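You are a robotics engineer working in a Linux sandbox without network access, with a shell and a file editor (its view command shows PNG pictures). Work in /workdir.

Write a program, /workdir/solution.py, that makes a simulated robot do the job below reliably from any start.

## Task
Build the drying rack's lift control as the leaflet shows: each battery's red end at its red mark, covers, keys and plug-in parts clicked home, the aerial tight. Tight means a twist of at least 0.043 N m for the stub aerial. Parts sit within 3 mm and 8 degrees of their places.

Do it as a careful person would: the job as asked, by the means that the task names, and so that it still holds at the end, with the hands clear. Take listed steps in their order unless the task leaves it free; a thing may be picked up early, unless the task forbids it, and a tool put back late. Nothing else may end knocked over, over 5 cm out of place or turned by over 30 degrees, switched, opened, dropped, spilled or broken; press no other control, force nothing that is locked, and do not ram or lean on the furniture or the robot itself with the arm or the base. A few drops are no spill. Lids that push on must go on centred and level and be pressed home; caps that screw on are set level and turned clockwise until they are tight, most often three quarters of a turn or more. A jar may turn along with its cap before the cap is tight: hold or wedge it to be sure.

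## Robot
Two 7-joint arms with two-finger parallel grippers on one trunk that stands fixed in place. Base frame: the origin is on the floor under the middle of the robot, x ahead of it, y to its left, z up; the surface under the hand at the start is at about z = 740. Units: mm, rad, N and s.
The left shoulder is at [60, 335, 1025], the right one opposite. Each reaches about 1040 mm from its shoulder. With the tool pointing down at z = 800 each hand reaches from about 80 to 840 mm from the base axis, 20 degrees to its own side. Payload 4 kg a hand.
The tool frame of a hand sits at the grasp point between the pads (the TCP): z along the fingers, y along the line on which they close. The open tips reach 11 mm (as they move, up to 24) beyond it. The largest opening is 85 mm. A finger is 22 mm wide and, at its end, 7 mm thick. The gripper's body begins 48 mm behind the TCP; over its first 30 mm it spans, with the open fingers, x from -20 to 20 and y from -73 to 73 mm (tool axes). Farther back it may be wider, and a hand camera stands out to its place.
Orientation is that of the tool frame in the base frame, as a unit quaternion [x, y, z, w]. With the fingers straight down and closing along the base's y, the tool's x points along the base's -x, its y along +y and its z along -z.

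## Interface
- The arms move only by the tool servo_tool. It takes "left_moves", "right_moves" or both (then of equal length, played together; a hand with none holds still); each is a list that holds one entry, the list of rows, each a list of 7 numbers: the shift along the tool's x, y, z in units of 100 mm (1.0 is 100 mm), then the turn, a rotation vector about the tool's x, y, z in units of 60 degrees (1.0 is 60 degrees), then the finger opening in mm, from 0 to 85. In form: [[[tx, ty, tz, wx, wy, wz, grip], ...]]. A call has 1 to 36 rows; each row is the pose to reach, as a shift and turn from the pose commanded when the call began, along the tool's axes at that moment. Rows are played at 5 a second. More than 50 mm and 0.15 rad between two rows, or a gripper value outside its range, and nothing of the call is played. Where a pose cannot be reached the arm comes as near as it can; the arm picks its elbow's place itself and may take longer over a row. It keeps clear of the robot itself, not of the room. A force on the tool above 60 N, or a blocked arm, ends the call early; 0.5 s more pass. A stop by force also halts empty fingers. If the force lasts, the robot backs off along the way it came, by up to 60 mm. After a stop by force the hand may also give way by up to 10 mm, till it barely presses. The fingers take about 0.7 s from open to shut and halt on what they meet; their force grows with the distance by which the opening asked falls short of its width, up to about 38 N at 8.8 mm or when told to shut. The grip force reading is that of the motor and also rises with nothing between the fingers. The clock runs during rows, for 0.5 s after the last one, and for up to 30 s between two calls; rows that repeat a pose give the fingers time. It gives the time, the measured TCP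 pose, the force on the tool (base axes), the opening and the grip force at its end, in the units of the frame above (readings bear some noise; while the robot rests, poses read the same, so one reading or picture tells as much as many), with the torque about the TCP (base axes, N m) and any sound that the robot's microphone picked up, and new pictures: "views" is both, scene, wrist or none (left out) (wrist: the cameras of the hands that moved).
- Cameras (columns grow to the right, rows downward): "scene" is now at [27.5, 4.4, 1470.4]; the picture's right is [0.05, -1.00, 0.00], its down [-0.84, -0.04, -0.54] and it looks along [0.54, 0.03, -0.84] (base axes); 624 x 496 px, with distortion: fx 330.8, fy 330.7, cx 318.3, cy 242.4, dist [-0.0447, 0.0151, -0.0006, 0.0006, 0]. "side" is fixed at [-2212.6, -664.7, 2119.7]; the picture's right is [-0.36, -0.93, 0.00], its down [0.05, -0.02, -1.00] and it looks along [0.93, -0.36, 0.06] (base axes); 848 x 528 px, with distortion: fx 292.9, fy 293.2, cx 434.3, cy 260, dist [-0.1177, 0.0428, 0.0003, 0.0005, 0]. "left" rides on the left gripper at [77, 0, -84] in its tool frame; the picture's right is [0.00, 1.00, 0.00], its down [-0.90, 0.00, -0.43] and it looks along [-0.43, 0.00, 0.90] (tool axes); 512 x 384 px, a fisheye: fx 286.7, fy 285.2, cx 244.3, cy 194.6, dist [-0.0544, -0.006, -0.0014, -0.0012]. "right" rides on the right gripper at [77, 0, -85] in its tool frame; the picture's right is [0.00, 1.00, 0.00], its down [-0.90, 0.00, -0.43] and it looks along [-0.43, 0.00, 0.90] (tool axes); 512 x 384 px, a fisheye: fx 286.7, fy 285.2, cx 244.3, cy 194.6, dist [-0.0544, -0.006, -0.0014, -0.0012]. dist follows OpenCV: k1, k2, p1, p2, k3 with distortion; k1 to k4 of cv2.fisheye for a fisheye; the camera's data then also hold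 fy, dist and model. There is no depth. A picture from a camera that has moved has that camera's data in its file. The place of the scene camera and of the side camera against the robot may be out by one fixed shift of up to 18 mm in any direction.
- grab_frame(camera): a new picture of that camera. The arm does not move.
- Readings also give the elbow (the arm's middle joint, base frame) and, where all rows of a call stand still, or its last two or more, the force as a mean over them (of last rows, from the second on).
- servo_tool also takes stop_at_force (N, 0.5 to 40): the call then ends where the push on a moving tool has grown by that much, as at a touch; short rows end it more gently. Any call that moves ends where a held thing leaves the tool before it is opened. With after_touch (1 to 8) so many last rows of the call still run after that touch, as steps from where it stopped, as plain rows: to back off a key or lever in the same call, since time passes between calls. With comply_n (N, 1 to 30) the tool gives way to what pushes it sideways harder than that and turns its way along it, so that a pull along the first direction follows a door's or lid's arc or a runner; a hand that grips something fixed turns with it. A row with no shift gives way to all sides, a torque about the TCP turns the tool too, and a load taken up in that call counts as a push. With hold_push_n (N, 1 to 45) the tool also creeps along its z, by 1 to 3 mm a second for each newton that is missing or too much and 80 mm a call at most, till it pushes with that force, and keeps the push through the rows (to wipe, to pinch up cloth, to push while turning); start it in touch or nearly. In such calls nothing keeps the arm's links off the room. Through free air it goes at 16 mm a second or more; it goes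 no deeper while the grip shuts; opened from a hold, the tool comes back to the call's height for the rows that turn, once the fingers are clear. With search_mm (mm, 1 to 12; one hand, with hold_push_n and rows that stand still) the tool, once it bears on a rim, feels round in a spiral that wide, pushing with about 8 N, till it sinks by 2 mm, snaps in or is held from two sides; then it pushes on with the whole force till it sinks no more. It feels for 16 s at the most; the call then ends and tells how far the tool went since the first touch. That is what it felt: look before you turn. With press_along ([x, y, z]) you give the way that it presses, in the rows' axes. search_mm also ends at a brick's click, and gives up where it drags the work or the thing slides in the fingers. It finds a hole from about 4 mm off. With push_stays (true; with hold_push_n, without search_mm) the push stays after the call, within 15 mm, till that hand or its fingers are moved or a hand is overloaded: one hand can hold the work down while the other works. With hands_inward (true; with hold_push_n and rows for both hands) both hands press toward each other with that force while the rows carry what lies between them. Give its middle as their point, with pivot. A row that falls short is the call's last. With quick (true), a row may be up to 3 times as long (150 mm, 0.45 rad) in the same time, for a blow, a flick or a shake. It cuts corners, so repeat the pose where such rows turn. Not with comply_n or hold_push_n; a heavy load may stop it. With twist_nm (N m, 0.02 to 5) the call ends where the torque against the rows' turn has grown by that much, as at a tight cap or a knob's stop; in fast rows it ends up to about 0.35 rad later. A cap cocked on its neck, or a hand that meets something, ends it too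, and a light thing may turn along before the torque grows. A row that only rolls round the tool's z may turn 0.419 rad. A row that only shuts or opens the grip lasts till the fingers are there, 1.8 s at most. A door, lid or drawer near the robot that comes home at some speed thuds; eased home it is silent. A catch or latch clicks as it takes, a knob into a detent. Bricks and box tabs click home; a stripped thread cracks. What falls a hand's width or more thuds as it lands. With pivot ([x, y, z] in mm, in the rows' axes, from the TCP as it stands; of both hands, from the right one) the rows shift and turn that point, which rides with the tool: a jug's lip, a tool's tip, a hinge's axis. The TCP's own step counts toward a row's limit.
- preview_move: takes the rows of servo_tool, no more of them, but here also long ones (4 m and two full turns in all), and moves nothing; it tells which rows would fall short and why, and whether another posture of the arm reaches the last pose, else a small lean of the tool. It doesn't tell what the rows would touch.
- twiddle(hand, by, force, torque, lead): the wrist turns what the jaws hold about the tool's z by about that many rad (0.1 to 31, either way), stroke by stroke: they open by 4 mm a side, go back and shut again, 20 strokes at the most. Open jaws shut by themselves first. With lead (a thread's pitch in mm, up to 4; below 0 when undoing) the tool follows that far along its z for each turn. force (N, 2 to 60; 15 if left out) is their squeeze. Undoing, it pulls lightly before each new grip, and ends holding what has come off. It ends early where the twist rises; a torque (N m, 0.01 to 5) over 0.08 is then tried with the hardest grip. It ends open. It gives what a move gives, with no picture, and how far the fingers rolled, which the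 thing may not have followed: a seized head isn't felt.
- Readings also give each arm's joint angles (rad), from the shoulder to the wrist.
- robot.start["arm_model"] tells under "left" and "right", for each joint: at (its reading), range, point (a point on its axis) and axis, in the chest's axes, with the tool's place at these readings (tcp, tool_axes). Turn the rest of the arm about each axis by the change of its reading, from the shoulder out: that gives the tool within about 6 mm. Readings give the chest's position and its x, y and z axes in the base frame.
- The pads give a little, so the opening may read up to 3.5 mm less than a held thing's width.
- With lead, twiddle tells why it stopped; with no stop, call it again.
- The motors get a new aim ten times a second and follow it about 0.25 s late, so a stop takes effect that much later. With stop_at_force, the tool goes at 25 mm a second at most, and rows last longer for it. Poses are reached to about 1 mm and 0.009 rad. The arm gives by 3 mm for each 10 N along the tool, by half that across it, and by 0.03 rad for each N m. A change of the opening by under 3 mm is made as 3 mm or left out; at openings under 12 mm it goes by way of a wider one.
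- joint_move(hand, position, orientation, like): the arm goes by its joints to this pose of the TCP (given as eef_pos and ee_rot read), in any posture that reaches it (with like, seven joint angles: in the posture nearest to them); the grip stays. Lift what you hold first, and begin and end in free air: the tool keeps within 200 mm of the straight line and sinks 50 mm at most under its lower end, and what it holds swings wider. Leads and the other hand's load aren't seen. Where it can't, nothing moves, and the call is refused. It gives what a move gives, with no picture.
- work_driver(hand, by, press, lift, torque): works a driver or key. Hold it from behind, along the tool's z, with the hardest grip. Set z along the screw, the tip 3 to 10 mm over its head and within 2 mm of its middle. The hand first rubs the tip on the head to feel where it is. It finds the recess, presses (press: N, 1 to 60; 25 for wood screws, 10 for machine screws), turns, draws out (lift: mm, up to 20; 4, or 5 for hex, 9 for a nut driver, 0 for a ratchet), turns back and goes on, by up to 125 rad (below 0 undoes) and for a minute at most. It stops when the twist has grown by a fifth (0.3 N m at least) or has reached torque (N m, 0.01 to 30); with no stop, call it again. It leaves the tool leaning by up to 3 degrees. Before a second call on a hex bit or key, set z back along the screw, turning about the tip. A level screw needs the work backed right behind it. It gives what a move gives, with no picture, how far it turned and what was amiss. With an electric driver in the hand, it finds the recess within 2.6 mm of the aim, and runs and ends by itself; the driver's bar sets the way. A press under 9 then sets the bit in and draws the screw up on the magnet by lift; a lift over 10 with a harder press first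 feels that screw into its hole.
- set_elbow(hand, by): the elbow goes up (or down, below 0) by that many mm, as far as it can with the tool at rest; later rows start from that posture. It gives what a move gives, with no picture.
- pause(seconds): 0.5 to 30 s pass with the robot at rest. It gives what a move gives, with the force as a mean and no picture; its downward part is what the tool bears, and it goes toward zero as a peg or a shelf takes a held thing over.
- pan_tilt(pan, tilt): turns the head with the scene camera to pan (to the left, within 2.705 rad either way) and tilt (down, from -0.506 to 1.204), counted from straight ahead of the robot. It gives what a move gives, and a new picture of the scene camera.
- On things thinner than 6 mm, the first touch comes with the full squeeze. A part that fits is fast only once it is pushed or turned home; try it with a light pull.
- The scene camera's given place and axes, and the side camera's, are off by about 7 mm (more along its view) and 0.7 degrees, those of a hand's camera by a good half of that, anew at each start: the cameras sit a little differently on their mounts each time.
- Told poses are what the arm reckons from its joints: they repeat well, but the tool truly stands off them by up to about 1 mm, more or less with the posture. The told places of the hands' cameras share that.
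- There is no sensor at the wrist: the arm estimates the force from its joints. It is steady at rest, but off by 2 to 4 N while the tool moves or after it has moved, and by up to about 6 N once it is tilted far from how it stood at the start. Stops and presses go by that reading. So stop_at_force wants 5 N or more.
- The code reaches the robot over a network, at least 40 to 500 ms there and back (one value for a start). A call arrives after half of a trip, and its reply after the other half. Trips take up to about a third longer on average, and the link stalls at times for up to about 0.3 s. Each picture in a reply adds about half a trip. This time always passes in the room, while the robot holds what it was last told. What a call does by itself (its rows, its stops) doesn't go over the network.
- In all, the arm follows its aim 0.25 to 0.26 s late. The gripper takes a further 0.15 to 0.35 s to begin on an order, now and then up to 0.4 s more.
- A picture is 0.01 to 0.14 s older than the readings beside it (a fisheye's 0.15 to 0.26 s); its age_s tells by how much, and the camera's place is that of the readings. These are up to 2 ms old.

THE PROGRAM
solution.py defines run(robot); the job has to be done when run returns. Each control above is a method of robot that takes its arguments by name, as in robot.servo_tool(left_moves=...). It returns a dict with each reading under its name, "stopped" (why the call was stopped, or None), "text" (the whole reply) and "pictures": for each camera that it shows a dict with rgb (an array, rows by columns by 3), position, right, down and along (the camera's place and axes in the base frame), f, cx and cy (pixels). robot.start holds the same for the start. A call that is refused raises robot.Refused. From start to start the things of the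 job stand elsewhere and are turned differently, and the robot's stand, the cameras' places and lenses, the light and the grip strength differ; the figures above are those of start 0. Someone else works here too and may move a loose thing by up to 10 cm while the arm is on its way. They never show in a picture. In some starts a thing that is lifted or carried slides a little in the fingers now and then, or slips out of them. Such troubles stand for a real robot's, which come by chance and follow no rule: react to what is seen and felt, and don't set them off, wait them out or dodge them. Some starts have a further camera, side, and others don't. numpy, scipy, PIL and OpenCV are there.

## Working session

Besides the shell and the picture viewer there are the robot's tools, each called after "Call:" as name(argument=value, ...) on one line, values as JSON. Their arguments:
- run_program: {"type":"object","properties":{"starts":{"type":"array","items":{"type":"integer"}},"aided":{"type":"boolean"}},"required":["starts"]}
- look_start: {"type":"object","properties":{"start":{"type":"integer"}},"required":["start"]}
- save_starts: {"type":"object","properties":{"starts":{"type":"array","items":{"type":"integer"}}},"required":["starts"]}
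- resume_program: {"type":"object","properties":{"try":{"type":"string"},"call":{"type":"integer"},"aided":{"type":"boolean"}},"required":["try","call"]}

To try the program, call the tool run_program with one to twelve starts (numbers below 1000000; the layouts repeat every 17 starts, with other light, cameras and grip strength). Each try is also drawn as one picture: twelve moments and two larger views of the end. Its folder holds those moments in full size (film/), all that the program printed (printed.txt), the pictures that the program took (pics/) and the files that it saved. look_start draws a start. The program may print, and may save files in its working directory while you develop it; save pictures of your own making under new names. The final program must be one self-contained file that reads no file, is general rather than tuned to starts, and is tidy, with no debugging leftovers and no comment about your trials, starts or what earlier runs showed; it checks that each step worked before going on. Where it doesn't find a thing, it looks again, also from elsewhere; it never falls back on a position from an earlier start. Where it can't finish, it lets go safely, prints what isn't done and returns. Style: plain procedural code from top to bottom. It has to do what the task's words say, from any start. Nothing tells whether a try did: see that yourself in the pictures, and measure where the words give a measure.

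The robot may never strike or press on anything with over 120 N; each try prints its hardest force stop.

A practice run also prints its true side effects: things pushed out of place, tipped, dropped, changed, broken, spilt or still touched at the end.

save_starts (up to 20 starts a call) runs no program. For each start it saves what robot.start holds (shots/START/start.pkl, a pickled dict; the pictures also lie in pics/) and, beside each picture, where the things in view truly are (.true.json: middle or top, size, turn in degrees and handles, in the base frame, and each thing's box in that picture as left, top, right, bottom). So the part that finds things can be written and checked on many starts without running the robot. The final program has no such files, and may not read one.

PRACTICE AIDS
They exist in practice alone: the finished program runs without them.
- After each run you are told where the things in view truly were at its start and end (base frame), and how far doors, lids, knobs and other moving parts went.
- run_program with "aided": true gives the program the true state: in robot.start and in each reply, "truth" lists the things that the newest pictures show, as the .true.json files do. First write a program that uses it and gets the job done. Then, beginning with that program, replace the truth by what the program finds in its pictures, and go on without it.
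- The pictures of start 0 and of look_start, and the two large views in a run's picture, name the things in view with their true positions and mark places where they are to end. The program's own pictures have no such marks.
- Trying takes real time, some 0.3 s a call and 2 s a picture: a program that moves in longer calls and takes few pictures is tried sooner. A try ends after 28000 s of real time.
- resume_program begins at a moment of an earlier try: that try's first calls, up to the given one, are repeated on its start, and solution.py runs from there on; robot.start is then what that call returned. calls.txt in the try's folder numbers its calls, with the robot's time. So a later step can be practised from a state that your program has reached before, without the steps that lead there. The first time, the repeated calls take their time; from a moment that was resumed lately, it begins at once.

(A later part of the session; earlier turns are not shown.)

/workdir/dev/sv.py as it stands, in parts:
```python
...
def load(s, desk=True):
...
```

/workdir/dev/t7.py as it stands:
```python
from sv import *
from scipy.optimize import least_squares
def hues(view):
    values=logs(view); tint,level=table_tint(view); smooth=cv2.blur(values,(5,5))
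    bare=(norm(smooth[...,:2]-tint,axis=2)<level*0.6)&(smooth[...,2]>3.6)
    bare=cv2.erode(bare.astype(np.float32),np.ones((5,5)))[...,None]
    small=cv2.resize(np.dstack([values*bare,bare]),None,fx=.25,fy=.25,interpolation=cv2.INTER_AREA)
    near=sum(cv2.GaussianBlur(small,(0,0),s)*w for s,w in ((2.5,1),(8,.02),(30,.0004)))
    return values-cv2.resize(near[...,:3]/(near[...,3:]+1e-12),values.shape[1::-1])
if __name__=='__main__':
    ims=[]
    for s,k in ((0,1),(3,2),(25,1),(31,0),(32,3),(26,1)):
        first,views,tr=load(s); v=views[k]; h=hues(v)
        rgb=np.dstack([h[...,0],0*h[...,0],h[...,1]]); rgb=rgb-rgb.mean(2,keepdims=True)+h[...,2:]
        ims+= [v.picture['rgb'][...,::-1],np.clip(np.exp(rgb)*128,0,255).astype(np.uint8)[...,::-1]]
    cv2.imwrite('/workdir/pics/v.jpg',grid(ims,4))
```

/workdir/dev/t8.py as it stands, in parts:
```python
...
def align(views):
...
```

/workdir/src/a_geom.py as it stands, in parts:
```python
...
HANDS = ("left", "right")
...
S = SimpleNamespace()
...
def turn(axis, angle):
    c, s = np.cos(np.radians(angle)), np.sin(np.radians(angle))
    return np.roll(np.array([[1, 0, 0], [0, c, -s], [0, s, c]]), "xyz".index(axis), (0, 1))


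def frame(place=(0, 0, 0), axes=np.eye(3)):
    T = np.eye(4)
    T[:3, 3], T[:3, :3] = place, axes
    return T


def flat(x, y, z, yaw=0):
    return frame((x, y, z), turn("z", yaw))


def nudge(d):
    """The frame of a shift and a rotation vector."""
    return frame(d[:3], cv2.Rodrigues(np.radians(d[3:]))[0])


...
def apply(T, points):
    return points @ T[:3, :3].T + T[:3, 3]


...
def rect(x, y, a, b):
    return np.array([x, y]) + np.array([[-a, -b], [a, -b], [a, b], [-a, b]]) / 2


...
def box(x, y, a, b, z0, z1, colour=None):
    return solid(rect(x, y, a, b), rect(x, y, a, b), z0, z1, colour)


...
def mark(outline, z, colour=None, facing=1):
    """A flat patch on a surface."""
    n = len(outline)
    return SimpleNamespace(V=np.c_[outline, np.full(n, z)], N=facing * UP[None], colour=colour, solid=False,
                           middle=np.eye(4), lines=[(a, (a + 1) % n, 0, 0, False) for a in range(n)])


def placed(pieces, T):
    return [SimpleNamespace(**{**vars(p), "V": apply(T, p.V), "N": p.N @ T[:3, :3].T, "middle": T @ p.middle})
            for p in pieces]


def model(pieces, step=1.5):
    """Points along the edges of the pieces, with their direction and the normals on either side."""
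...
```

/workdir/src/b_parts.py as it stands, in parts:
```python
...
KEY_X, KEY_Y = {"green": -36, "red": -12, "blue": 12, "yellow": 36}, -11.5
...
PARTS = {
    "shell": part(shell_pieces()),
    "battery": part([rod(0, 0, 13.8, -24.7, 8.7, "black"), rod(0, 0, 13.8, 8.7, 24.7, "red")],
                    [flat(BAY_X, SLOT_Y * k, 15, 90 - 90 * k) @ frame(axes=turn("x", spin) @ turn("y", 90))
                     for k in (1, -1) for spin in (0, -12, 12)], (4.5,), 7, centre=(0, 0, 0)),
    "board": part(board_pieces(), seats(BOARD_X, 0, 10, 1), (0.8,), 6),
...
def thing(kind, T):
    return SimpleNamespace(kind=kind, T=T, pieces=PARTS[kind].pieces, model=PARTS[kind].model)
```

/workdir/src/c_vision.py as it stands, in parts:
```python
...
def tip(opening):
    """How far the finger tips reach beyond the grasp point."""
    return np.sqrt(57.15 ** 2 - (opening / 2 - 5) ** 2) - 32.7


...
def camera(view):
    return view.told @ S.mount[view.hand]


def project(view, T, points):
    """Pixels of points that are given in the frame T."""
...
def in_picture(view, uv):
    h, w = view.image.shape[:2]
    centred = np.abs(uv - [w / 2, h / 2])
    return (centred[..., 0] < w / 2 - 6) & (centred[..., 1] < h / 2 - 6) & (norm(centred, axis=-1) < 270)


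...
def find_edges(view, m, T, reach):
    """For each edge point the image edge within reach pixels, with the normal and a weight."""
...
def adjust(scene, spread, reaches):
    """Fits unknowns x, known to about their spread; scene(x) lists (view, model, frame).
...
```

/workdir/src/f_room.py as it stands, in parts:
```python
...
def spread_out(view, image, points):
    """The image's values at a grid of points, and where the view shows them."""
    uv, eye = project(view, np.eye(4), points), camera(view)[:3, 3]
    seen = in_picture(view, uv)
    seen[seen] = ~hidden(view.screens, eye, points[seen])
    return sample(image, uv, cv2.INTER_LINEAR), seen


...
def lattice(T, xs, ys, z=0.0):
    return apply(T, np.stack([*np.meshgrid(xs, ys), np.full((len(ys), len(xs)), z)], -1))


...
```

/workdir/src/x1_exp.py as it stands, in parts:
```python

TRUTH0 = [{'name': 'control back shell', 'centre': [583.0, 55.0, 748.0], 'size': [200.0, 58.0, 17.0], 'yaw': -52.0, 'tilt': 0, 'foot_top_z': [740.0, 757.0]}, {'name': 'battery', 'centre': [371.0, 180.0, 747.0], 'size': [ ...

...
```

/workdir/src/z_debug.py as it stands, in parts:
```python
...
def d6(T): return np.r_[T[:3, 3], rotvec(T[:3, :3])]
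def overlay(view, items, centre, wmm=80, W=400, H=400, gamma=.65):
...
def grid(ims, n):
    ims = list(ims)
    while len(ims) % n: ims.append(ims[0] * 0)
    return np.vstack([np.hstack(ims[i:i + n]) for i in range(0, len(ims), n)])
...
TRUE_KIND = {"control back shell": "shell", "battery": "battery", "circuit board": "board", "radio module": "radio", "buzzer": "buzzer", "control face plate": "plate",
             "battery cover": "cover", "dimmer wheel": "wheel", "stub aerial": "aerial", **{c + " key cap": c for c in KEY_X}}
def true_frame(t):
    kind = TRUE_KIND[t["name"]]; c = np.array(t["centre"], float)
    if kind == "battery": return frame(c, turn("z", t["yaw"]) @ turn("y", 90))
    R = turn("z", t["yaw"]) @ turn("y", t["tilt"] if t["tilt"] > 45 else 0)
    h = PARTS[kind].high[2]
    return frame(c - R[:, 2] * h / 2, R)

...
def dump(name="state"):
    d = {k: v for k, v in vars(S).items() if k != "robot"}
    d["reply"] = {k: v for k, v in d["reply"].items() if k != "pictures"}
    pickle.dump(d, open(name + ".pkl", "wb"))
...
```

View /workdir/pics/v.jpg

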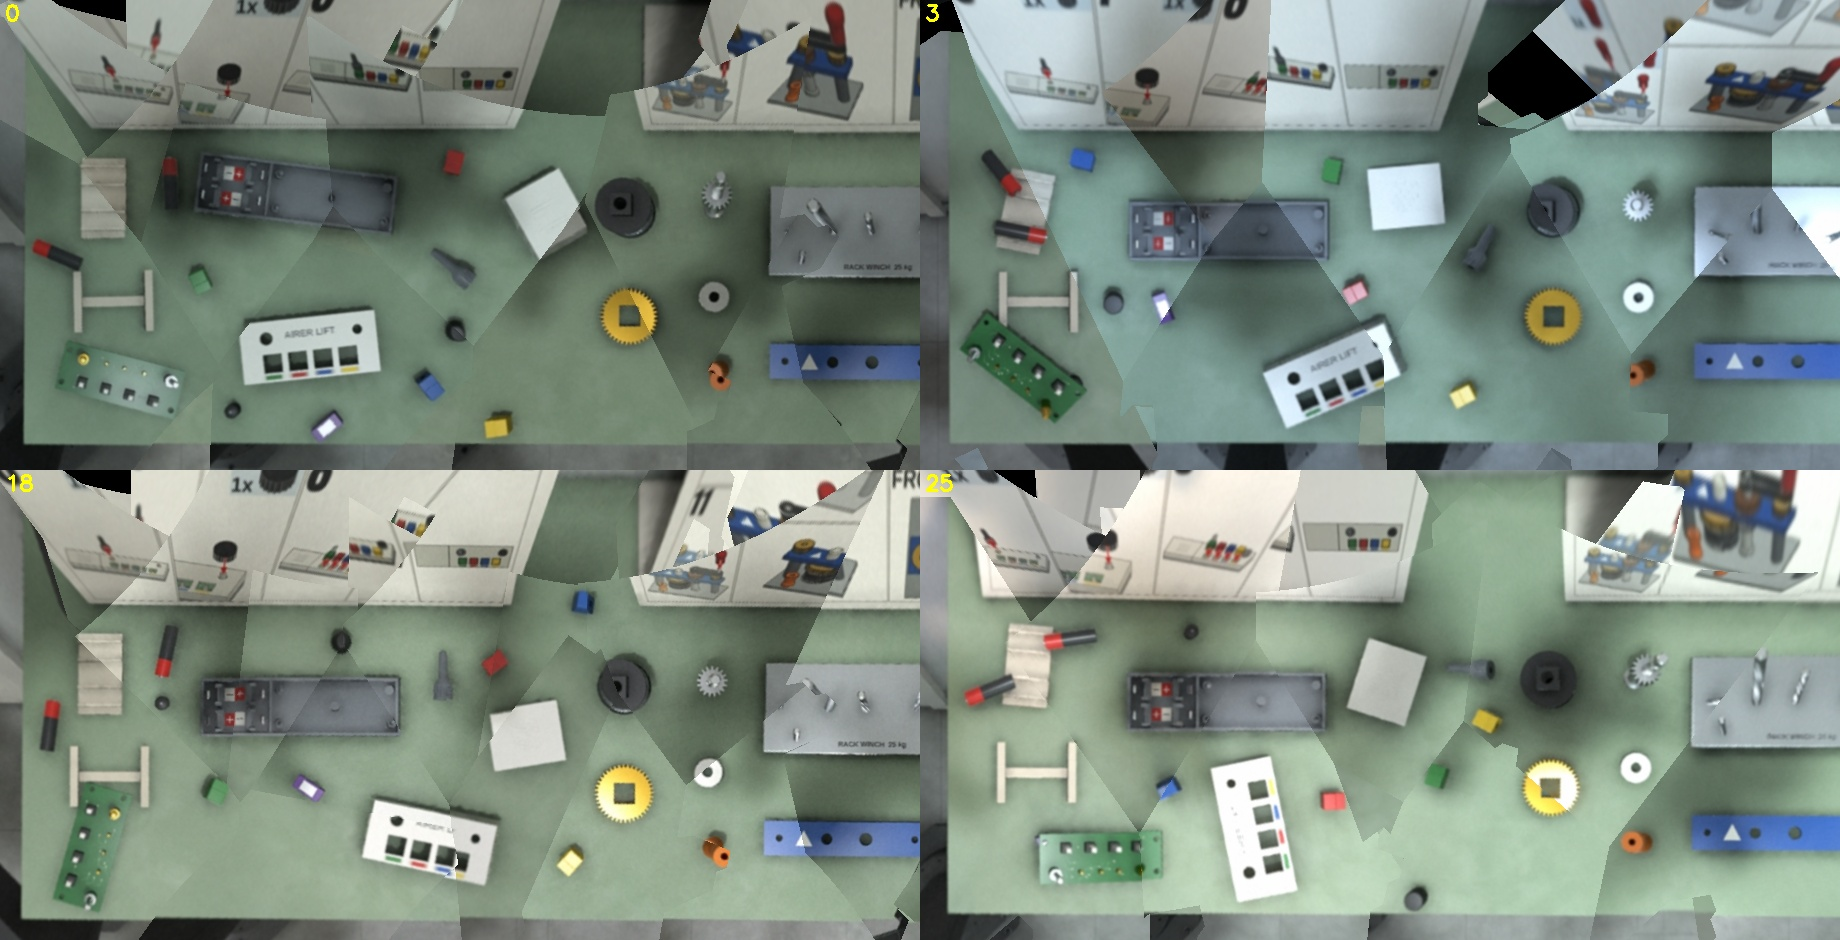

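```bash
cd /workdir/dev; cat > t9.py <<'E'
from t8 import *
def true_things(tr):
    L=[]
    for t in tr:
        if t['name'] in TRUE_KIND:
            it=thing(TRUE_KIND[t['name']],true_frame(t)); it.t=t
            if any(o.kind==it.kind and norm(o.T[:3,3]-it.T[:3,3])<5 for o in L): continue
            if it.kind!='battery' and it.T[2,2]>.99 and abs(it.T[2,3]-740)<1.5: it.T[2,3]=740
            L.append(it)
    return L
def calibrate(views,things,reaches=(5,4,3,2,2)):
    before=dict(S.mount)
    pairs=[(v,k) for v in views for k,t in enumerate(things) if norm(camera(v)[:3,3]-t.T[:3,3])<380 and in_picture(v,project(v,t.T,np.zeros(3)))]
    def scene(x):
        S.mount={h:before[h]@nudge(x[6*k:6*k+6]) for k,h in enumerate(HANDS)}
        frames=[frame(t.T[:3,3])@flat(d[0],d[1],0,d[2])@frame(axes=t.T[:3,:3]) for t,d in zip(things,x[12:].reshape(-1,3))]
        scene.frames=frames
        return [(v,things[k].model,frames[k]) for v,k in pairs]
    x,share=adjust(scene,[6,6,6,1,1,1]*2+[4,4,4]*len(things),reaches)
    scene(x)
    for t,T in zip(things,scene.frames): t.T=T
    return share
if __name__=='__main__':
    out={}
    for s in (map(int,sys.argv[1:]) if sys.argv[1:] else FILES):
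        first,views,tr=load(s)
        for v in views: v.hues=hues(v)
        align(views); L=true_things(tr); use_=[t for t in L if t.kind in('shell','plate','cover','wheel','buzzer','radio',*KEY_X)]; T0=[t.T for t in use_]
        t0=time.time(); share=calibrate(views,use_)
        print(s,d6(S.mount['left']),d6(S.mount['right']),'share %.2f'%share,'%.1fs'%(time.time()-t0),'err',np.mean([t.T[:2,3]-T[:2,3] for t,T in zip(use_,T0)],0),np.max([norm(t.T[:2,3]-T[:2,3]) for t,T in zip(use_,T0)]).round(1))
        out[s]=dict(mount=S.mount,things=[(t.kind,t.T,t.t) for t in L])
        if s==0:
            K={"left": nudge(np.r_[-3.458, -4.223, 5.476, -1.043, 0.249, -0.470]), "right": nudge(np.r_[1.333, -4.160, -2.814, 0.031, -0.304, 0.665])}
            for h in HANDS: print(h,apply(inv(K[h])@S.mount[h],np.array([0,33,109.]))-[0,33,109])
    if not sys.argv[1:]: pickle.dump(out,open('cal_all.pkl','wb'))
E
python3 t9.py
```

```text
0 [-2.48 -1.04  4.86 -0.32  0.11  0.06] [ 1.27 -4.4  -1.96 -0.06 -0.26  0.55] share 0.72 1.5s err [-0.24  0.1 ] 1.0
left [ 0.39  1.83 -0.15]
right [ 0.09 -0.07  0.8 ]
12 [ 3.61  0.18 -7.01  0.2   0.08  0.  ] [ 3.15  4.53  2.44  0.21  0.52 -0.05] share 0.64 1.5s err [-0.59  0.39] 1.0
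3 [ 1.62  1.09  0.31 -0.17  0.17 -0.04] [ 0.94 -0.06  5.95  0.35 -0.18  0.19] share 0.70 1.2s err [0.25 0.15] 0.9
5 [-2.62  2.44  3.38  0.34  0.76  0.18] [ 1.1   3.38  6.46  0.13 -0.14 -0.02] share 0.69 1.6s err [-0.07 -0.3 ] 0.8
18 [-0.    0.76 -0.61  0.27 -0.07  0.07] [ 0.77 -5.52  0.95 -0.05  0.04 -0.14] share 0.73 1.6s err [-0.36 -0.07] 1.0
19 [-0.39  2.8   1.75  0.04  0.05 -0.44] [-0.42 -1.63  3.3   0.1   0.11 -0.68] share 0.66 1.3s err [-0.09  0.06] 1.1
21 [ 1.74  4.02  2.69  0.41  0.17 -0.18] [ 0.68  0.04 -1.27  0.22  0.48  0.34] share 0.71 1.4s err [0.43 0.24] 1.0
23 [ 1.98 -0.85 -2.89 -0.49 -0.16 -0.46] [-0.96  1.91 -5.34 -0.19 -0.28 -0.51] share 0.74 1.4s err [-0.15  0.06] 0.7
24 [-2.41  2.12  4.28  0.38 -0.48  0.45] [ 1.69 -6.51  7.57 -0.07 -0.01 -0.4 ] share 0.74 1.3s err [ 0.21 -0.48] 1.0
25 [-0.36 -1.97 -8.47  0.   -0.07 -0.2 ] [ 1.02  2.06  4.92 -0.24 -0.02  0.41] share 0.73 1.5s err [ 0.35 -0.38] 1.7
26 [-1.9  -4.1  -1.79 -0.02  0.33  0.19] [ 3.83  0.35  5.71  0.23 -0.51  0.15] share 0.73 1.4s err [ 0.3  -0.13] 1.0
27 [-4.34 -3.07 -2.65  0.04  0.18  0.08] [ 4.77  2.19 -2.14  0.09  0.03  0.02] share 0.72 1.4s err [-0.87 -0.32] 1.5
28 [-1.39  2.09  4.27  0.64  0.07  0.25] [ 1.33 -0.96  1.8  -0.   -0.25  0.01] share 0.74 1.3s err [ 0.32 -0.21] 1.4
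30 [ 5.25 -3.77 -8.89  0.01  0.04  0.09] [-0.52  2.41 -4.32 -0.19 -0.01 -0.1 ] share 0.70 1.5s err [ 0.2  -0.34] 0.9
31 [ 3.66  1.08 -5.75  0.51  0.33  0.29] [ 0.59  3.93 -1.14  0.12 -0.12 -0.06] share 0.74 1.4s err [-0.22 -0.45] 1.1
32 [-0.07  2.9  -2.54 -0.41  0.33  0.09] [ 1.24  0.36  0.47 -0.14 -0.22 -0.13] share 0.70 1.5s err [ 0.09 -0.98] 1.6
33 [ 2.06 -1.91  7.65 -0.13 -0.27  0.01] [ 1.92 -0.32  0.57 -0.3  -0.32 -0.17] share 0.71 1.4s err [-0.38 -0.16] 1.0
```

```bash
cd /workdir/dev; cat > t10.py <<'E'
from t9 import *
C=pickle.load(open('cal_all.pkl','rb'))
def pad_model(w): 
    z=tip(w); return model([box(0,s*(w/2+3.5),22,7,z-30,z) for s in (-1,1)],1.0)
ims=[]
for s in (0,3,18,25):
    first,views,tr=load(s); S.mount=C[s]['mount']
    v=views[1]; v.screens=[]; m=pad_model(v.opening)
    for sg in (-1,1): ims.append(overlay(v,[(m,v.tool)],apply(v.tool,np.array([0,sg*46,-5.])),55,480,480,.5))
cv2.imwrite('/workdir/pics/v.jpg',grid(ims,4))
E
python3 t10.py
```

```text
(no output)
```

View /workdir/pics/v.jpg

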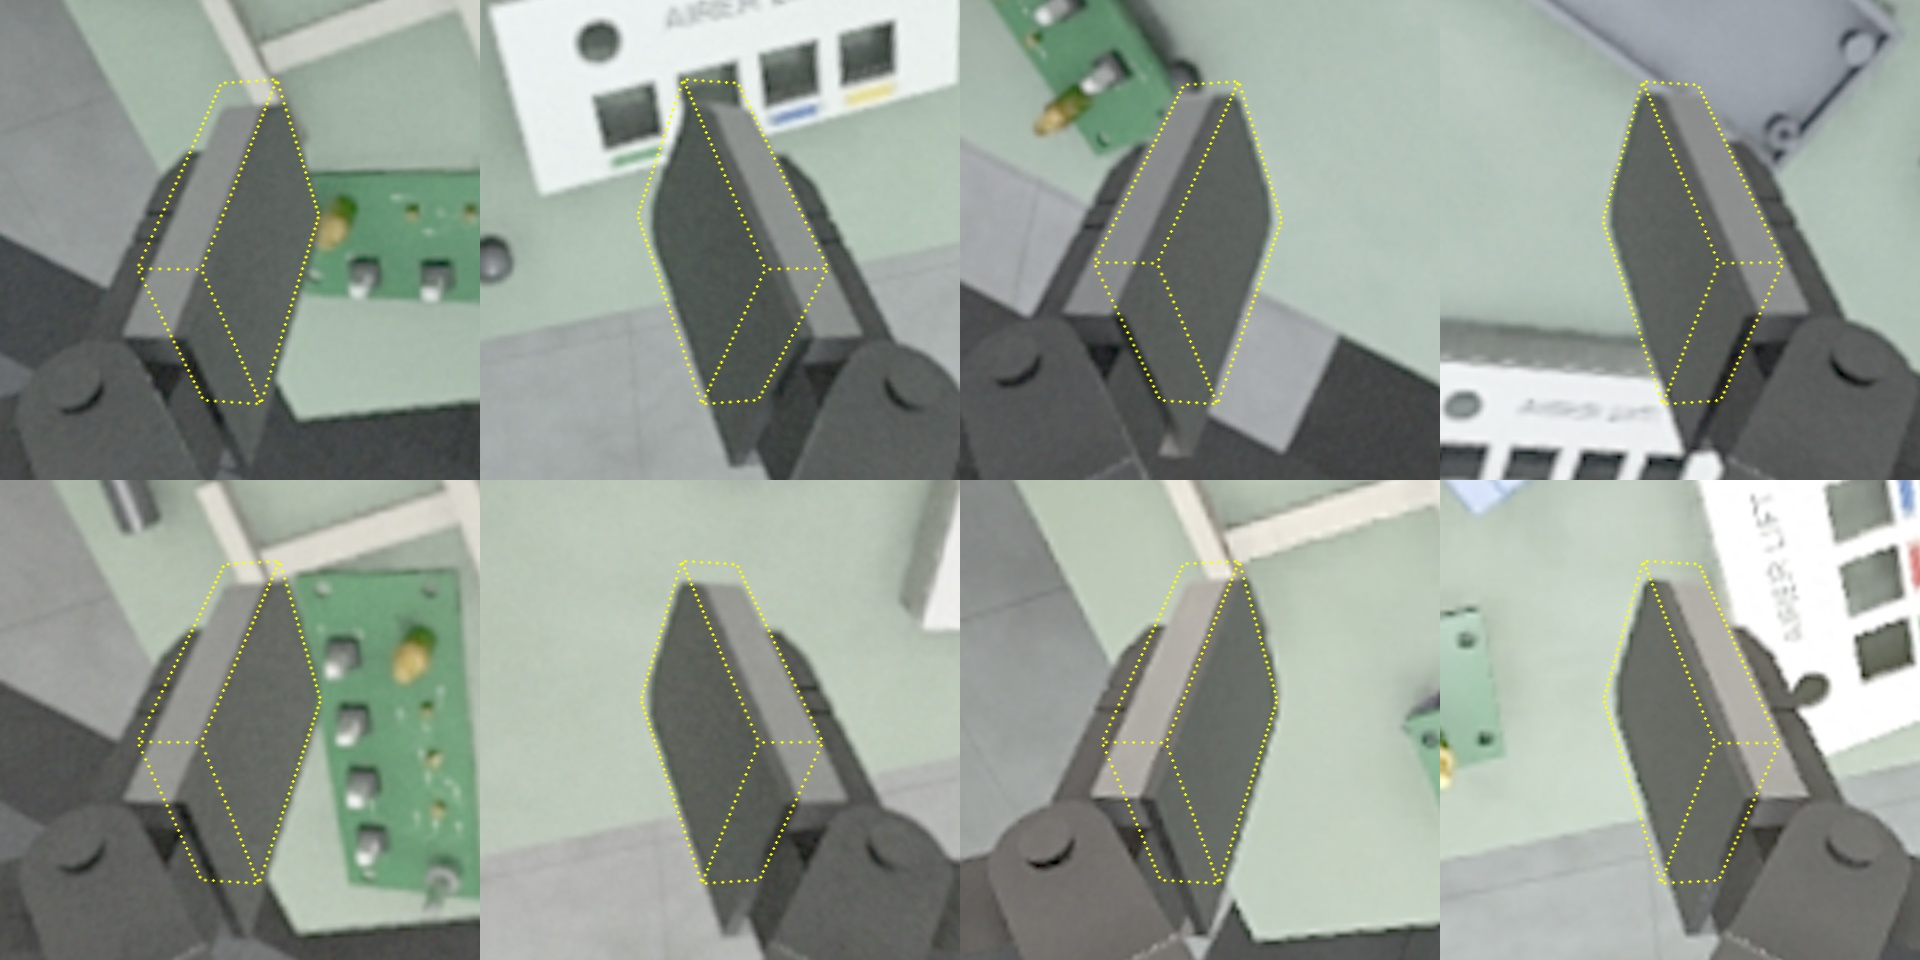

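```bash
cd /workdir/dev; cat > t10.py <<'E'
from t9 import *
C=pickle.load(open('cal_all.pkl','rb'))
def pad_model(w,p): 
    z=tip(w); return model([box(0,s*(w/2+(p[0]+p[1])/2),p[2],p[1]-p[0],z-p[3],z-p[4]) for s in (-1,1)],1.0)
D=[]
for s in C:
    first,views,tr=load(s,False); S.mount=C[s]['mount']
    for v in views: v.screens=[]
    D.append((s,views))
def evaluate(p,show=False):
    R=[];ims=[]
    for s,views in D:
        S.mount=C[s]['mount']
        for h in HANDS:
            V=[v for v in views if v.hand==h][:4]; m=pad_model(V[0].opening,p)
            x,share=adjust(lambda x:[(v,m,v.tool@frame(x)) for v in V],[3,3,3],(7,5,3,2,2)); R.append([*x,share])
            if show: print(s,h,x,round(share,2))
            if s in (0,3) : ims+=[overlay(V[1],[(m,V[1].tool@frame(x))],apply(V[1].tool,np.array([0,sg*46,-5.])),55,480,480,.5) for sg in (-1,1)]
    cv2.imwrite('/workdir/pics/v.jpg',grid(ims,4))
    R=np.array(R); print(p,R.mean(0),R.std(0))
for p in ([0,7.5,22,37.5,0],[0,7.5,22,38.2,.7],[0.3,7.5,21.5,38.2,.7]): evaluate(p)
evaluate([0,7.5,22,38.2,.7],True)
E
python3 t10.py
```

```text
[0, 7.5, 22, 37.5, 0] [-0.13  0.4  -0.02  0.41] [0.58 0.44 0.56 0.04]
[0, 7.5, 22, 38.2, 0.7] [-0.12  0.4   0.68  0.41] [0.58 0.44 0.56 0.04]
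[0.3, 7.5, 21.5, 38.2, 0.7] [-0.67  0.41  1.18  0.55] [0.41 0.43 0.59 0.05]
0 left [-0.67  0.85  0.18] 0.42
0 right [-0.16  0.23  1.17] 0.41
12 left [-0.12 -0.41  0.77] 0.4
12 right [1.35 0.36 0.52] 0.34
3 left [ 0.94 -0.08  0.41] 0.4
3 right [-0.89  0.02  0.98] 0.38
5 left [-1.04 -1.07  0.57] 0.41
5 right [-1.25  0.95  0.82] 0.37
18 left [-0.8   0.63  0.9 ] 0.37
18 right [0.2  0.08 0.92] 0.5
19 left [1.01 0.84 0.02] 0.33
19 right [-0.57  0.51  1.16] 0.43
21 left [-0.14 -0.49 -0.13] 0.38
21 right [-0.41  0.14  1.26] 0.42
23 left [0.22 0.73 0.64] 0.38
23 right [0.18 0.3  0.86] 0.44
24 left [0.38 0.73 0.9 ] 0.43
24 right [-0.51  0.49  1.03] 0.45
25 left [-0.1   0.87  0.95] 0.46
25 right [0.24 0.52 0.9 ] 0.41
26 left [0.17 0.26 0.96] 0.39
26 right [-0.99  0.86  1.43] 0.49
27 left [-0.12  0.37  0.71] 0.39
27 right [-0.68  0.32  0.77] 0.44
28 left [-0.55  0.1  -1.95] 0.5
28 right [-0.05  0.62  0.74] 0.44
30 left [0.2  0.56 0.97] 0.41
30 right [-0.66  0.52  1.01] 0.39
31 left [0.09 0.33 0.51] 0.44
31 right [0.04 0.72 0.75] 0.37
32 left [0.09 0.94 0.66] 0.36
32 right [0.06 0.9  0.7 ] 0.34
33 left [0.02 0.36 0.45] 0.42
33 right [0.48 0.57 0.6 ] 0.39
[0, 7.5, 22, 38.2, 0.7] [-0.12  0.4   0.68  0.41] [0.58 0.44 0.56 0.04]
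```

View /workdir/pics/v.jpg

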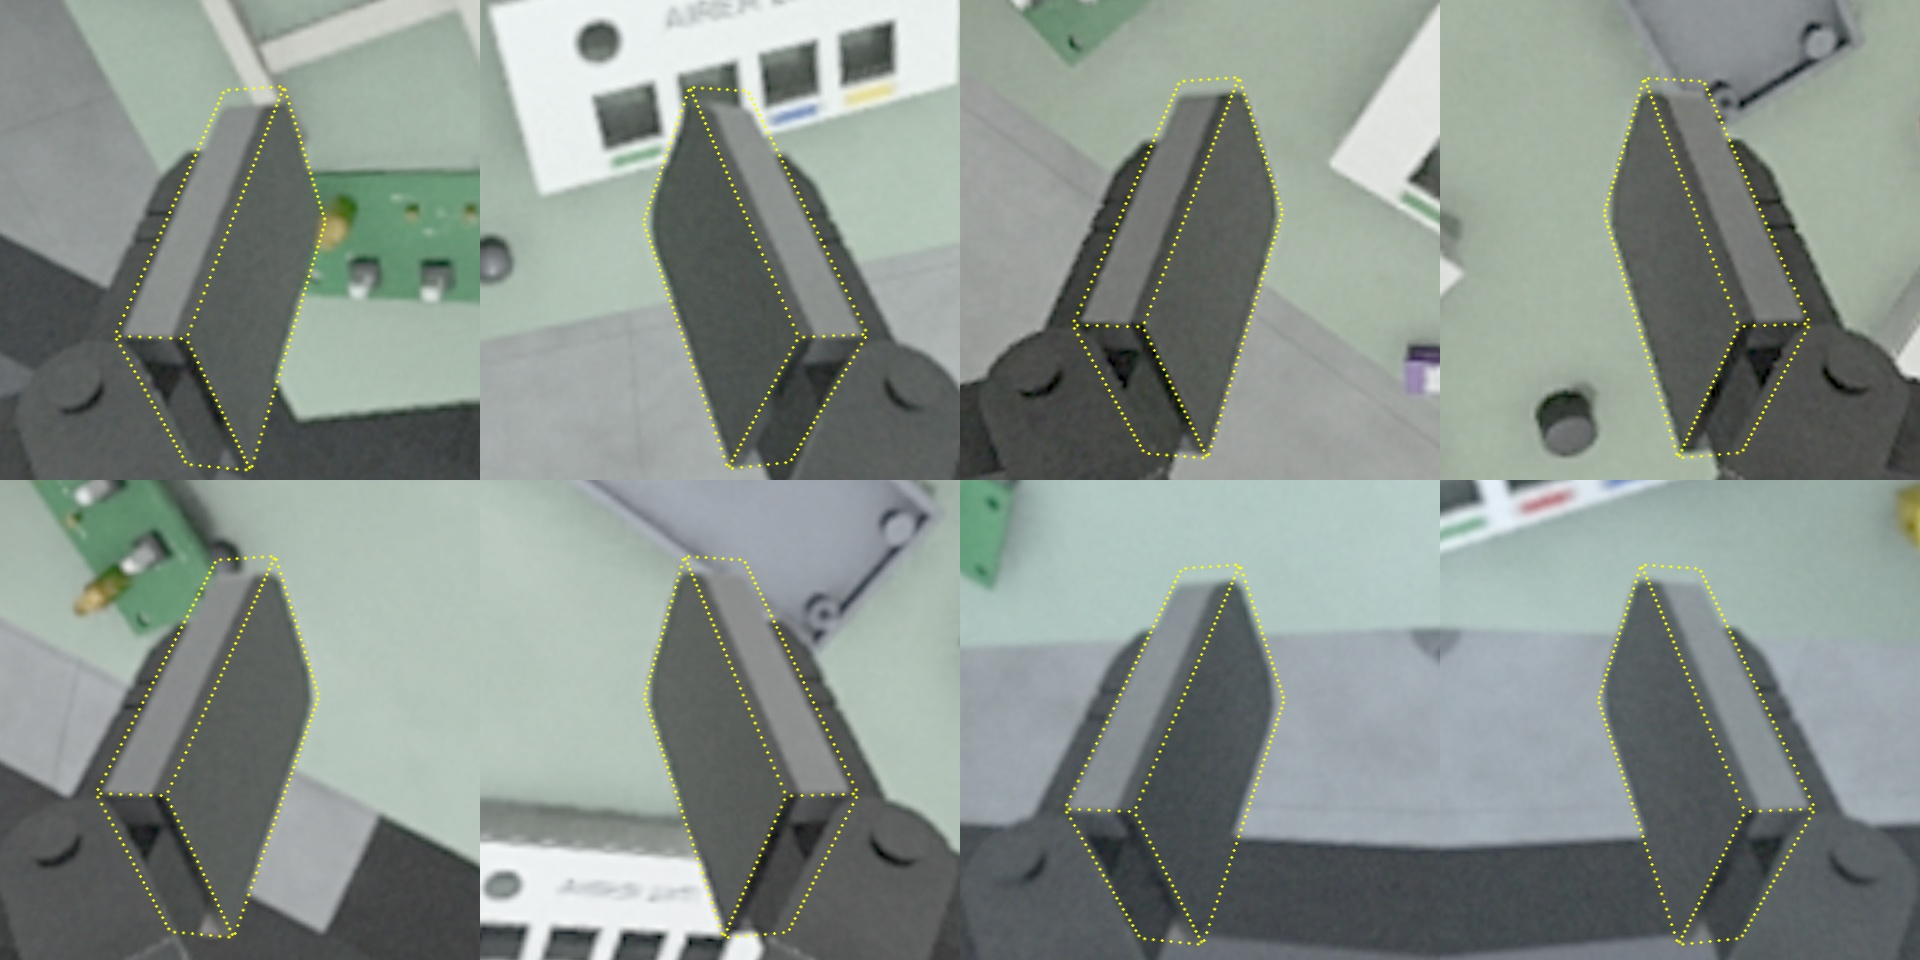

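```bash
cd /workdir/dev; cat > t11.py <<'E'
from t9 import *
C=pickle.load(open('cal_all.pkl','rb'))
def pad_model(w,p):
    a,b,t0,t1,L,c,y0,L2,c2=p; z=tip(w); P=[]
    for s in (-1,1):
        P+=placed([mark(rect(0,z-(L+c)/2,2*a,L-c),0,None,s)],frame((0,s*(w/2+y0),0),turn('x',90)))
        P+=placed([mark(rect(-(z-(L2+c2)/2),s*(w/2+(t0+t1)/2),L2-c2,t1-t0),0)],frame((b,0,0),turn('y',90)))
    return model(P,1.0)
D=[]
for s in C:
    first,views,tr=load(s,False); S.mount=C[s]['mount']
    for v in views: v.screens=[]
    for h in HANDS: D.append((s,h,[v for v in views if v.hand==h][:3]))
p=np.array([10.6,10.5,1.3,7.3,37.5,1.0,0,37.5,1.0])
shift={(s,h):np.zeros(3) for s,h,_ in D}
from scipy.optimize import least_squares
for it in range(5):
    R=[];E=[]
    for s,h,V in D:
        S.mount=C[s]['mount']; m=pad_model(V[0].opening,p)
        x,share=adjust(lambda x:[(v,m,v.tool@frame(x)) for v in V],[3,3,3],(7,5,3,2,2)); R.append([*x,share]); shift[s,h]=x
        E+=[(s,h,v,*find_edges(v,m,v.tool@frame(x),3)) for v in V]
    R=np.array(R); print(p,R.mean(0),np.median(R,0),R.std(0))
    mean=np.median(R,0)[:3]*[1,0,1]
    m0=pad_model(85,p)
    def res(q):
        out=[]; 
        # move the points of the fixed sampling
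        for s,h,v,i,uv,n,w in E:
            S.mount=C[s]['mount']; base=pad_model(v.opening,p) if not hasattr(v,'base') or v.it!=it else v.base; v.base=base; v.it=it
            if not hasattr(v,'J') or v.Jit!=it:
                v.J=np.array([(pad_model(v.opening,p+d).P-base.P)/1e-4 for d in 1e-4*np.eye(len(p))]); v.Jit=it
            P=base.P+np.tensordot(q-p,v.J,1)
            out.append(((project(v,v.tool@frame(shift[s,h]-mean),P[i])-uv)*n).sum(1)*np.sqrt(w))
        return np.r_[np.concatenate(out),(q-p)*3]
    p=least_squares(res,p,loss='cauchy',f_scale=.7,max_nfev=8).x
ims=[]
for s,h,V in D[:4]:
    S.mount=C[s]['mount']; m=pad_model(V[1].opening,p)
    ims+=[overlay(V[1],[(m,V[1].tool@frame(shift[s,h]))],apply(V[1].tool,np.array([0,sg*46,-5.])),55,400,400,.5) for sg in (-1,1)]
cv2.imwrite('/workdir/pics/v.jpg',grid(ims,4))
E
python3 t11.py
```

```text
[10.6 10.5  1.3  7.3 37.5  1.   0.  37.5  1. ] [0.09 0.42 0.13 0.52] [0.11 0.55 0.23 0.52] [0.41 0.44 0.59 0.04]
[10.88 10.57  1.86  7.05 37.34  0.05  0.12 37.09  2.33] [-0.03  0.43 -0.12  0.68] [-0.06  0.55 -0.02  0.69] [0.43 0.44 0.59 0.05]
[11.02 10.48  1.89  7.07 37.31 -0.06  0.16 37.06  2.56] [ 0.02  0.42 -0.09  0.68] [-0.    0.54  0.    0.69] [0.43 0.44 0.59 0.05]
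[12.02 10.44  1.91  7.1  36.67 -1.12  0.65 37.03  2.55] [ 0.09  0.42 -0.12  0.78] [ 0.06  0.54 -0.02  0.79] [0.43 0.45 0.6  0.05]
[12.18 10.46  1.9   7.09 36.59 -1.31  0.73 37.04  2.57] [ 0.03  0.42 -0.09  0.78] [0.01 0.54 0.01 0.79] [0.43 0.45 0.61 0.05]
```

View /workdir/pics/v.jpg

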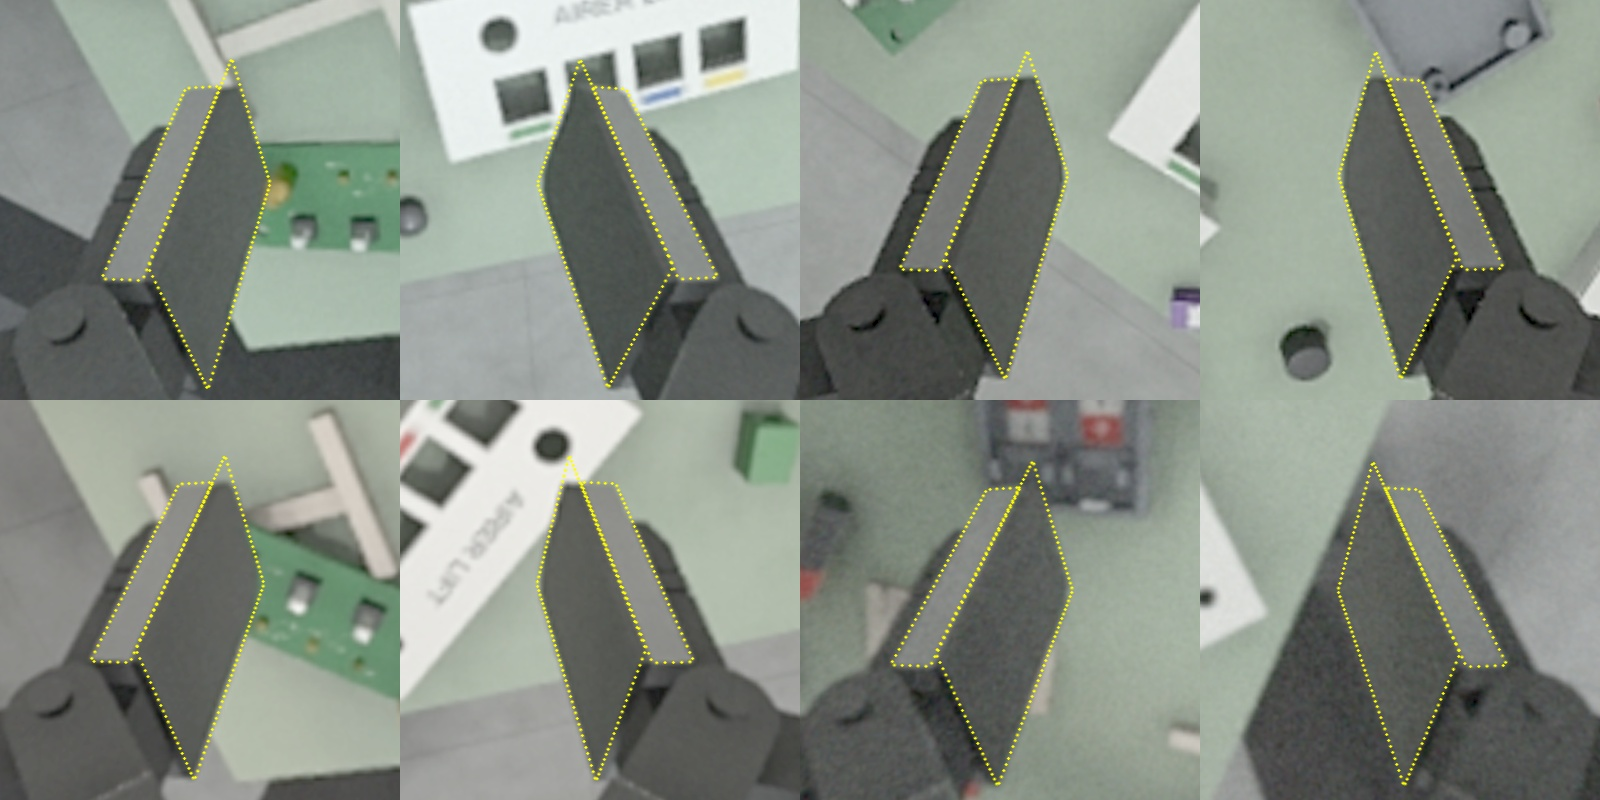

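```bash
cd /workdir/dev; cat > t12.py <<'E'
from t9 import *
C=pickle.load(open('cal_all.pkl','rb'))
NAMES=['table','grey','black','white','red','green','blue','yellow','purple','board','brass','beige']
def paint(pieces,eye,n,cell):
    image=np.full((n,n),255,np.uint8)
    for p in sorted(pieces,key=lambda p:p.V[:,2].max()+0.01*(not p.solid)):
        if p.colour and (p.solid or p.N[0]@(eye-p.V[0])>0):
            xy=eye[:2]+(p.V[:,:2]-eye[:2])*eye[2]/(eye[2]-p.V[:,2:])
            cv2.fillConvexPoly(image,cv2.convexHull(np.int32(16*(xy/cell+(n-1)/2))),NAMES.index(p.colour),shift=4)
    return image
if __name__=='__main__':
  data={}
  for s in C:
    first,views,tr=load(s); S.mount=C[s]['mount']
    L=[(k,placed(PARTS[k].pieces,T),T) for k,T,t in C[s]['things'] if not(k in('board','battery') and t['tilt'] not in (0,90))]
    L+=[('rest',placed([box(0,0,36,70,0,5,'beige')],flat(*t['centre'][:2],740,t['yaw'])),flat(*t['centre'])) for t in tr if t['name']=='battery rest' and all(norm(T[:2,3]-t['centre'][:2])>65 for k,T,_ in C[s]['things'])]
    for v in views:
        v.hues=hues(v); eye=camera(v)[:3,3]
        for k,pieces,T in L:
            if norm(eye-T[:3,3])>340: continue
            O=frame((*T[:2,3],740)); n=240 if k in('shell','plate','board','cover','rest') else 90
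            lab=paint(placed(pieces,inv(O)),eye-O[:3,3],n,1.); g=np.arange(n)-(n-1)/2
            val,seen=spread_out(v,v.hues,lattice(O,g,g))
            for c in np.unique(lab):
                if c<255:
                    m=(cv2.erode((lab==c).astype(np.uint8),np.ones((3,3)))>0)&seen
                    if m.any(): X=val[m]; data.setdefault((NAMES[c],k),[]).append(X[np.random.randint(len(X),size=40)])
            m=(cv2.dilate((lab<255).astype(np.uint8),np.ones((11,11)))>0)&~(cv2.dilate((lab<255).astype(np.uint8),np.ones((5,5)))>0)&seen
            if m.any() and k!='rest': X=val[m]; data.setdefault(('table','halo'),[]).append(X[np.random.randint(len(X),size=10)])
  data={k:np.vstack(v) for k,v in data.items()}; pickle.dump(data,open('hues.pkl','wb'))
  ims=[]
  for k in sorted(data):
    X=data[k]; print(k,len(X),np.median(X,0),np.percentile(X,5,0),np.percentile(X,95,0))
    a=np.zeros((200,400,3),np.uint8)
    for x in X[np.random.randint(len(X),size=1500)]:
        cv2.circle(a,(int(100+x[0]*60),int(100-x[1]*60)),0,(255,255,255)); cv2.circle(a,(int(300+x[2]*50),int(190-norm(x[:2]-[.14,.17])*100)),0,(0,255,255))
    cv2.line(a,(100,0),(100,200),(90,0,0)); cv2.line(a,(0,100),(200,100),(90,0,0)); cv2.line(a,(300,0),(300,200),(90,0,0)); cv2.rectangle(a,(0,0),(399,199),(80,80,80)); cv2.putText(a,'%s %s'%k,(5,14),0,.5,(0,255,0)); ims.append(a)
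  cv2.imwrite('/workdir/pics/v.png',grid(ims,5))
E
python3 t12.py
```

```text
('beige', 'rest') 400 [0.16 0.08 0.36] [0.15 0.06 0.2 ] [0.17 0.09 0.51]
('black', 'battery') 3440 [ 0.09  0.16 -0.68] [ 0.03  0.07 -0.94] [ 0.17  0.19 -0.24]
('black', 'board') 880 [-0.1  -0.01 -0.96] [-0.49 -0.3  -1.66] [ 0.08  0.12 -0.4 ]
('black', 'buzzer') 2760 [ 0.07  0.12 -0.75] [-0.06 -0.03 -1.29] [ 0.12  0.18 -0.35]
('black', 'plate') 3800 [ 0.03  0.03 -0.63] [-0.03 -0.05 -1.49] [0.11 0.11 0.08]
('black', 'wheel') 3360 [ 0.08  0.14 -0.67] [-0.02 -0.02 -1.5 ] [ 0.12  0.18 -0.32]
('blue', 'blue') 3440 [-0.23  0.56 -0.28] [-0.39  0.25 -1.13] [-0.    0.72  0.18]
('blue', 'plate') 3640 [-0.05  0.43  0.06] [-0.18  0.26 -0.13] [0.06 0.58 0.38]
('board', 'board') 880 [-0.26 -0.17 -0.4 ] [-0.52 -0.35 -0.73] [0.02 0.06 0.21]
('brass', 'board') 880 [ 0.21 -0.56 -0.34] [-0.55 -1.34 -1.64] [ 0.33 -0.11  0.48]
('green', 'green') 3600 [-0.37 -0.3  -0.41] [-0.55 -0.44 -1.26] [-0.1  -0.05 -0.03]
('green', 'plate') 3440 [-0.17 -0.12 -0.02] [-0.34 -0.25 -0.24] [-0.02  0.01  0.29]
('grey', 'aerial') 3760 [ 0.05  0.15 -0.23] [-0.01 -0.   -0.75] [ 0.08  0.2  -0.01]
('grey', 'shell') 4280 [ 0.08  0.2  -0.22] [ 0.05  0.15 -0.84] [0.1  0.22 0.01]
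('purple', 'radio') 2320 [ 0.26  0.5  -0.24] [-0.08  0.01 -1.07] [0.44 0.76 0.19]
('red', 'battery') 3360 [ 1.09  0.08 -0.41] [ 0.29  0.01 -0.7 ] [1.35 0.15 0.04]
('red', 'plate') 3560 [0.61 0.12 0.03] [ 0.34  0.1  -0.21] [0.91 0.13 0.34]
('red', 'red') 3160 [ 0.95  0.08 -0.39] [ 0.42 -0.07 -1.23] [1.28 0.15 0.15]
('red', 'shell') 4000 [ 0.88  0.13 -0.39] [ 0.59  0.09 -0.8 ] [1.15 0.17 0.08]
('table', 'halo') 10640 [ 0.    0.   -0.07] [-0.01 -0.01 -0.3 ] [0.03 0.04 0.01]
('white', 'board') 880 [0.1  0.1  0.08] [ 0.02  0.04 -0.71] [0.13 0.14 0.57]
('white', 'cover') 3720 [0.12 0.13 0.59] [ 0.08  0.06 -0.13] [0.15 0.15 0.82]
('white', 'plate') 3880 [0.12 0.13 0.59] [ 0.07  0.05 -0.2 ] [0.15 0.15 0.96]
('white', 'radio') 2280 [0.13 0.17 0.39] [-0.07  0.02 -0.06] [0.18 0.26 0.75]
('white', 'shell') 4000 [0.13 0.14 0.32] [0.11 0.11 0.01] [0.24 0.15 0.58]
('yellow', 'plate') 3520 [ 0.21 -0.38  0.33] [ 0.11 -0.65  0.2 ] [ 0.25 -0.15  0.58]
('yellow', 'yellow') 3320 [ 0.25 -0.78  0.05] [ 0.13 -1.17 -0.9 ] [ 0.29 -0.22  0.43]
```

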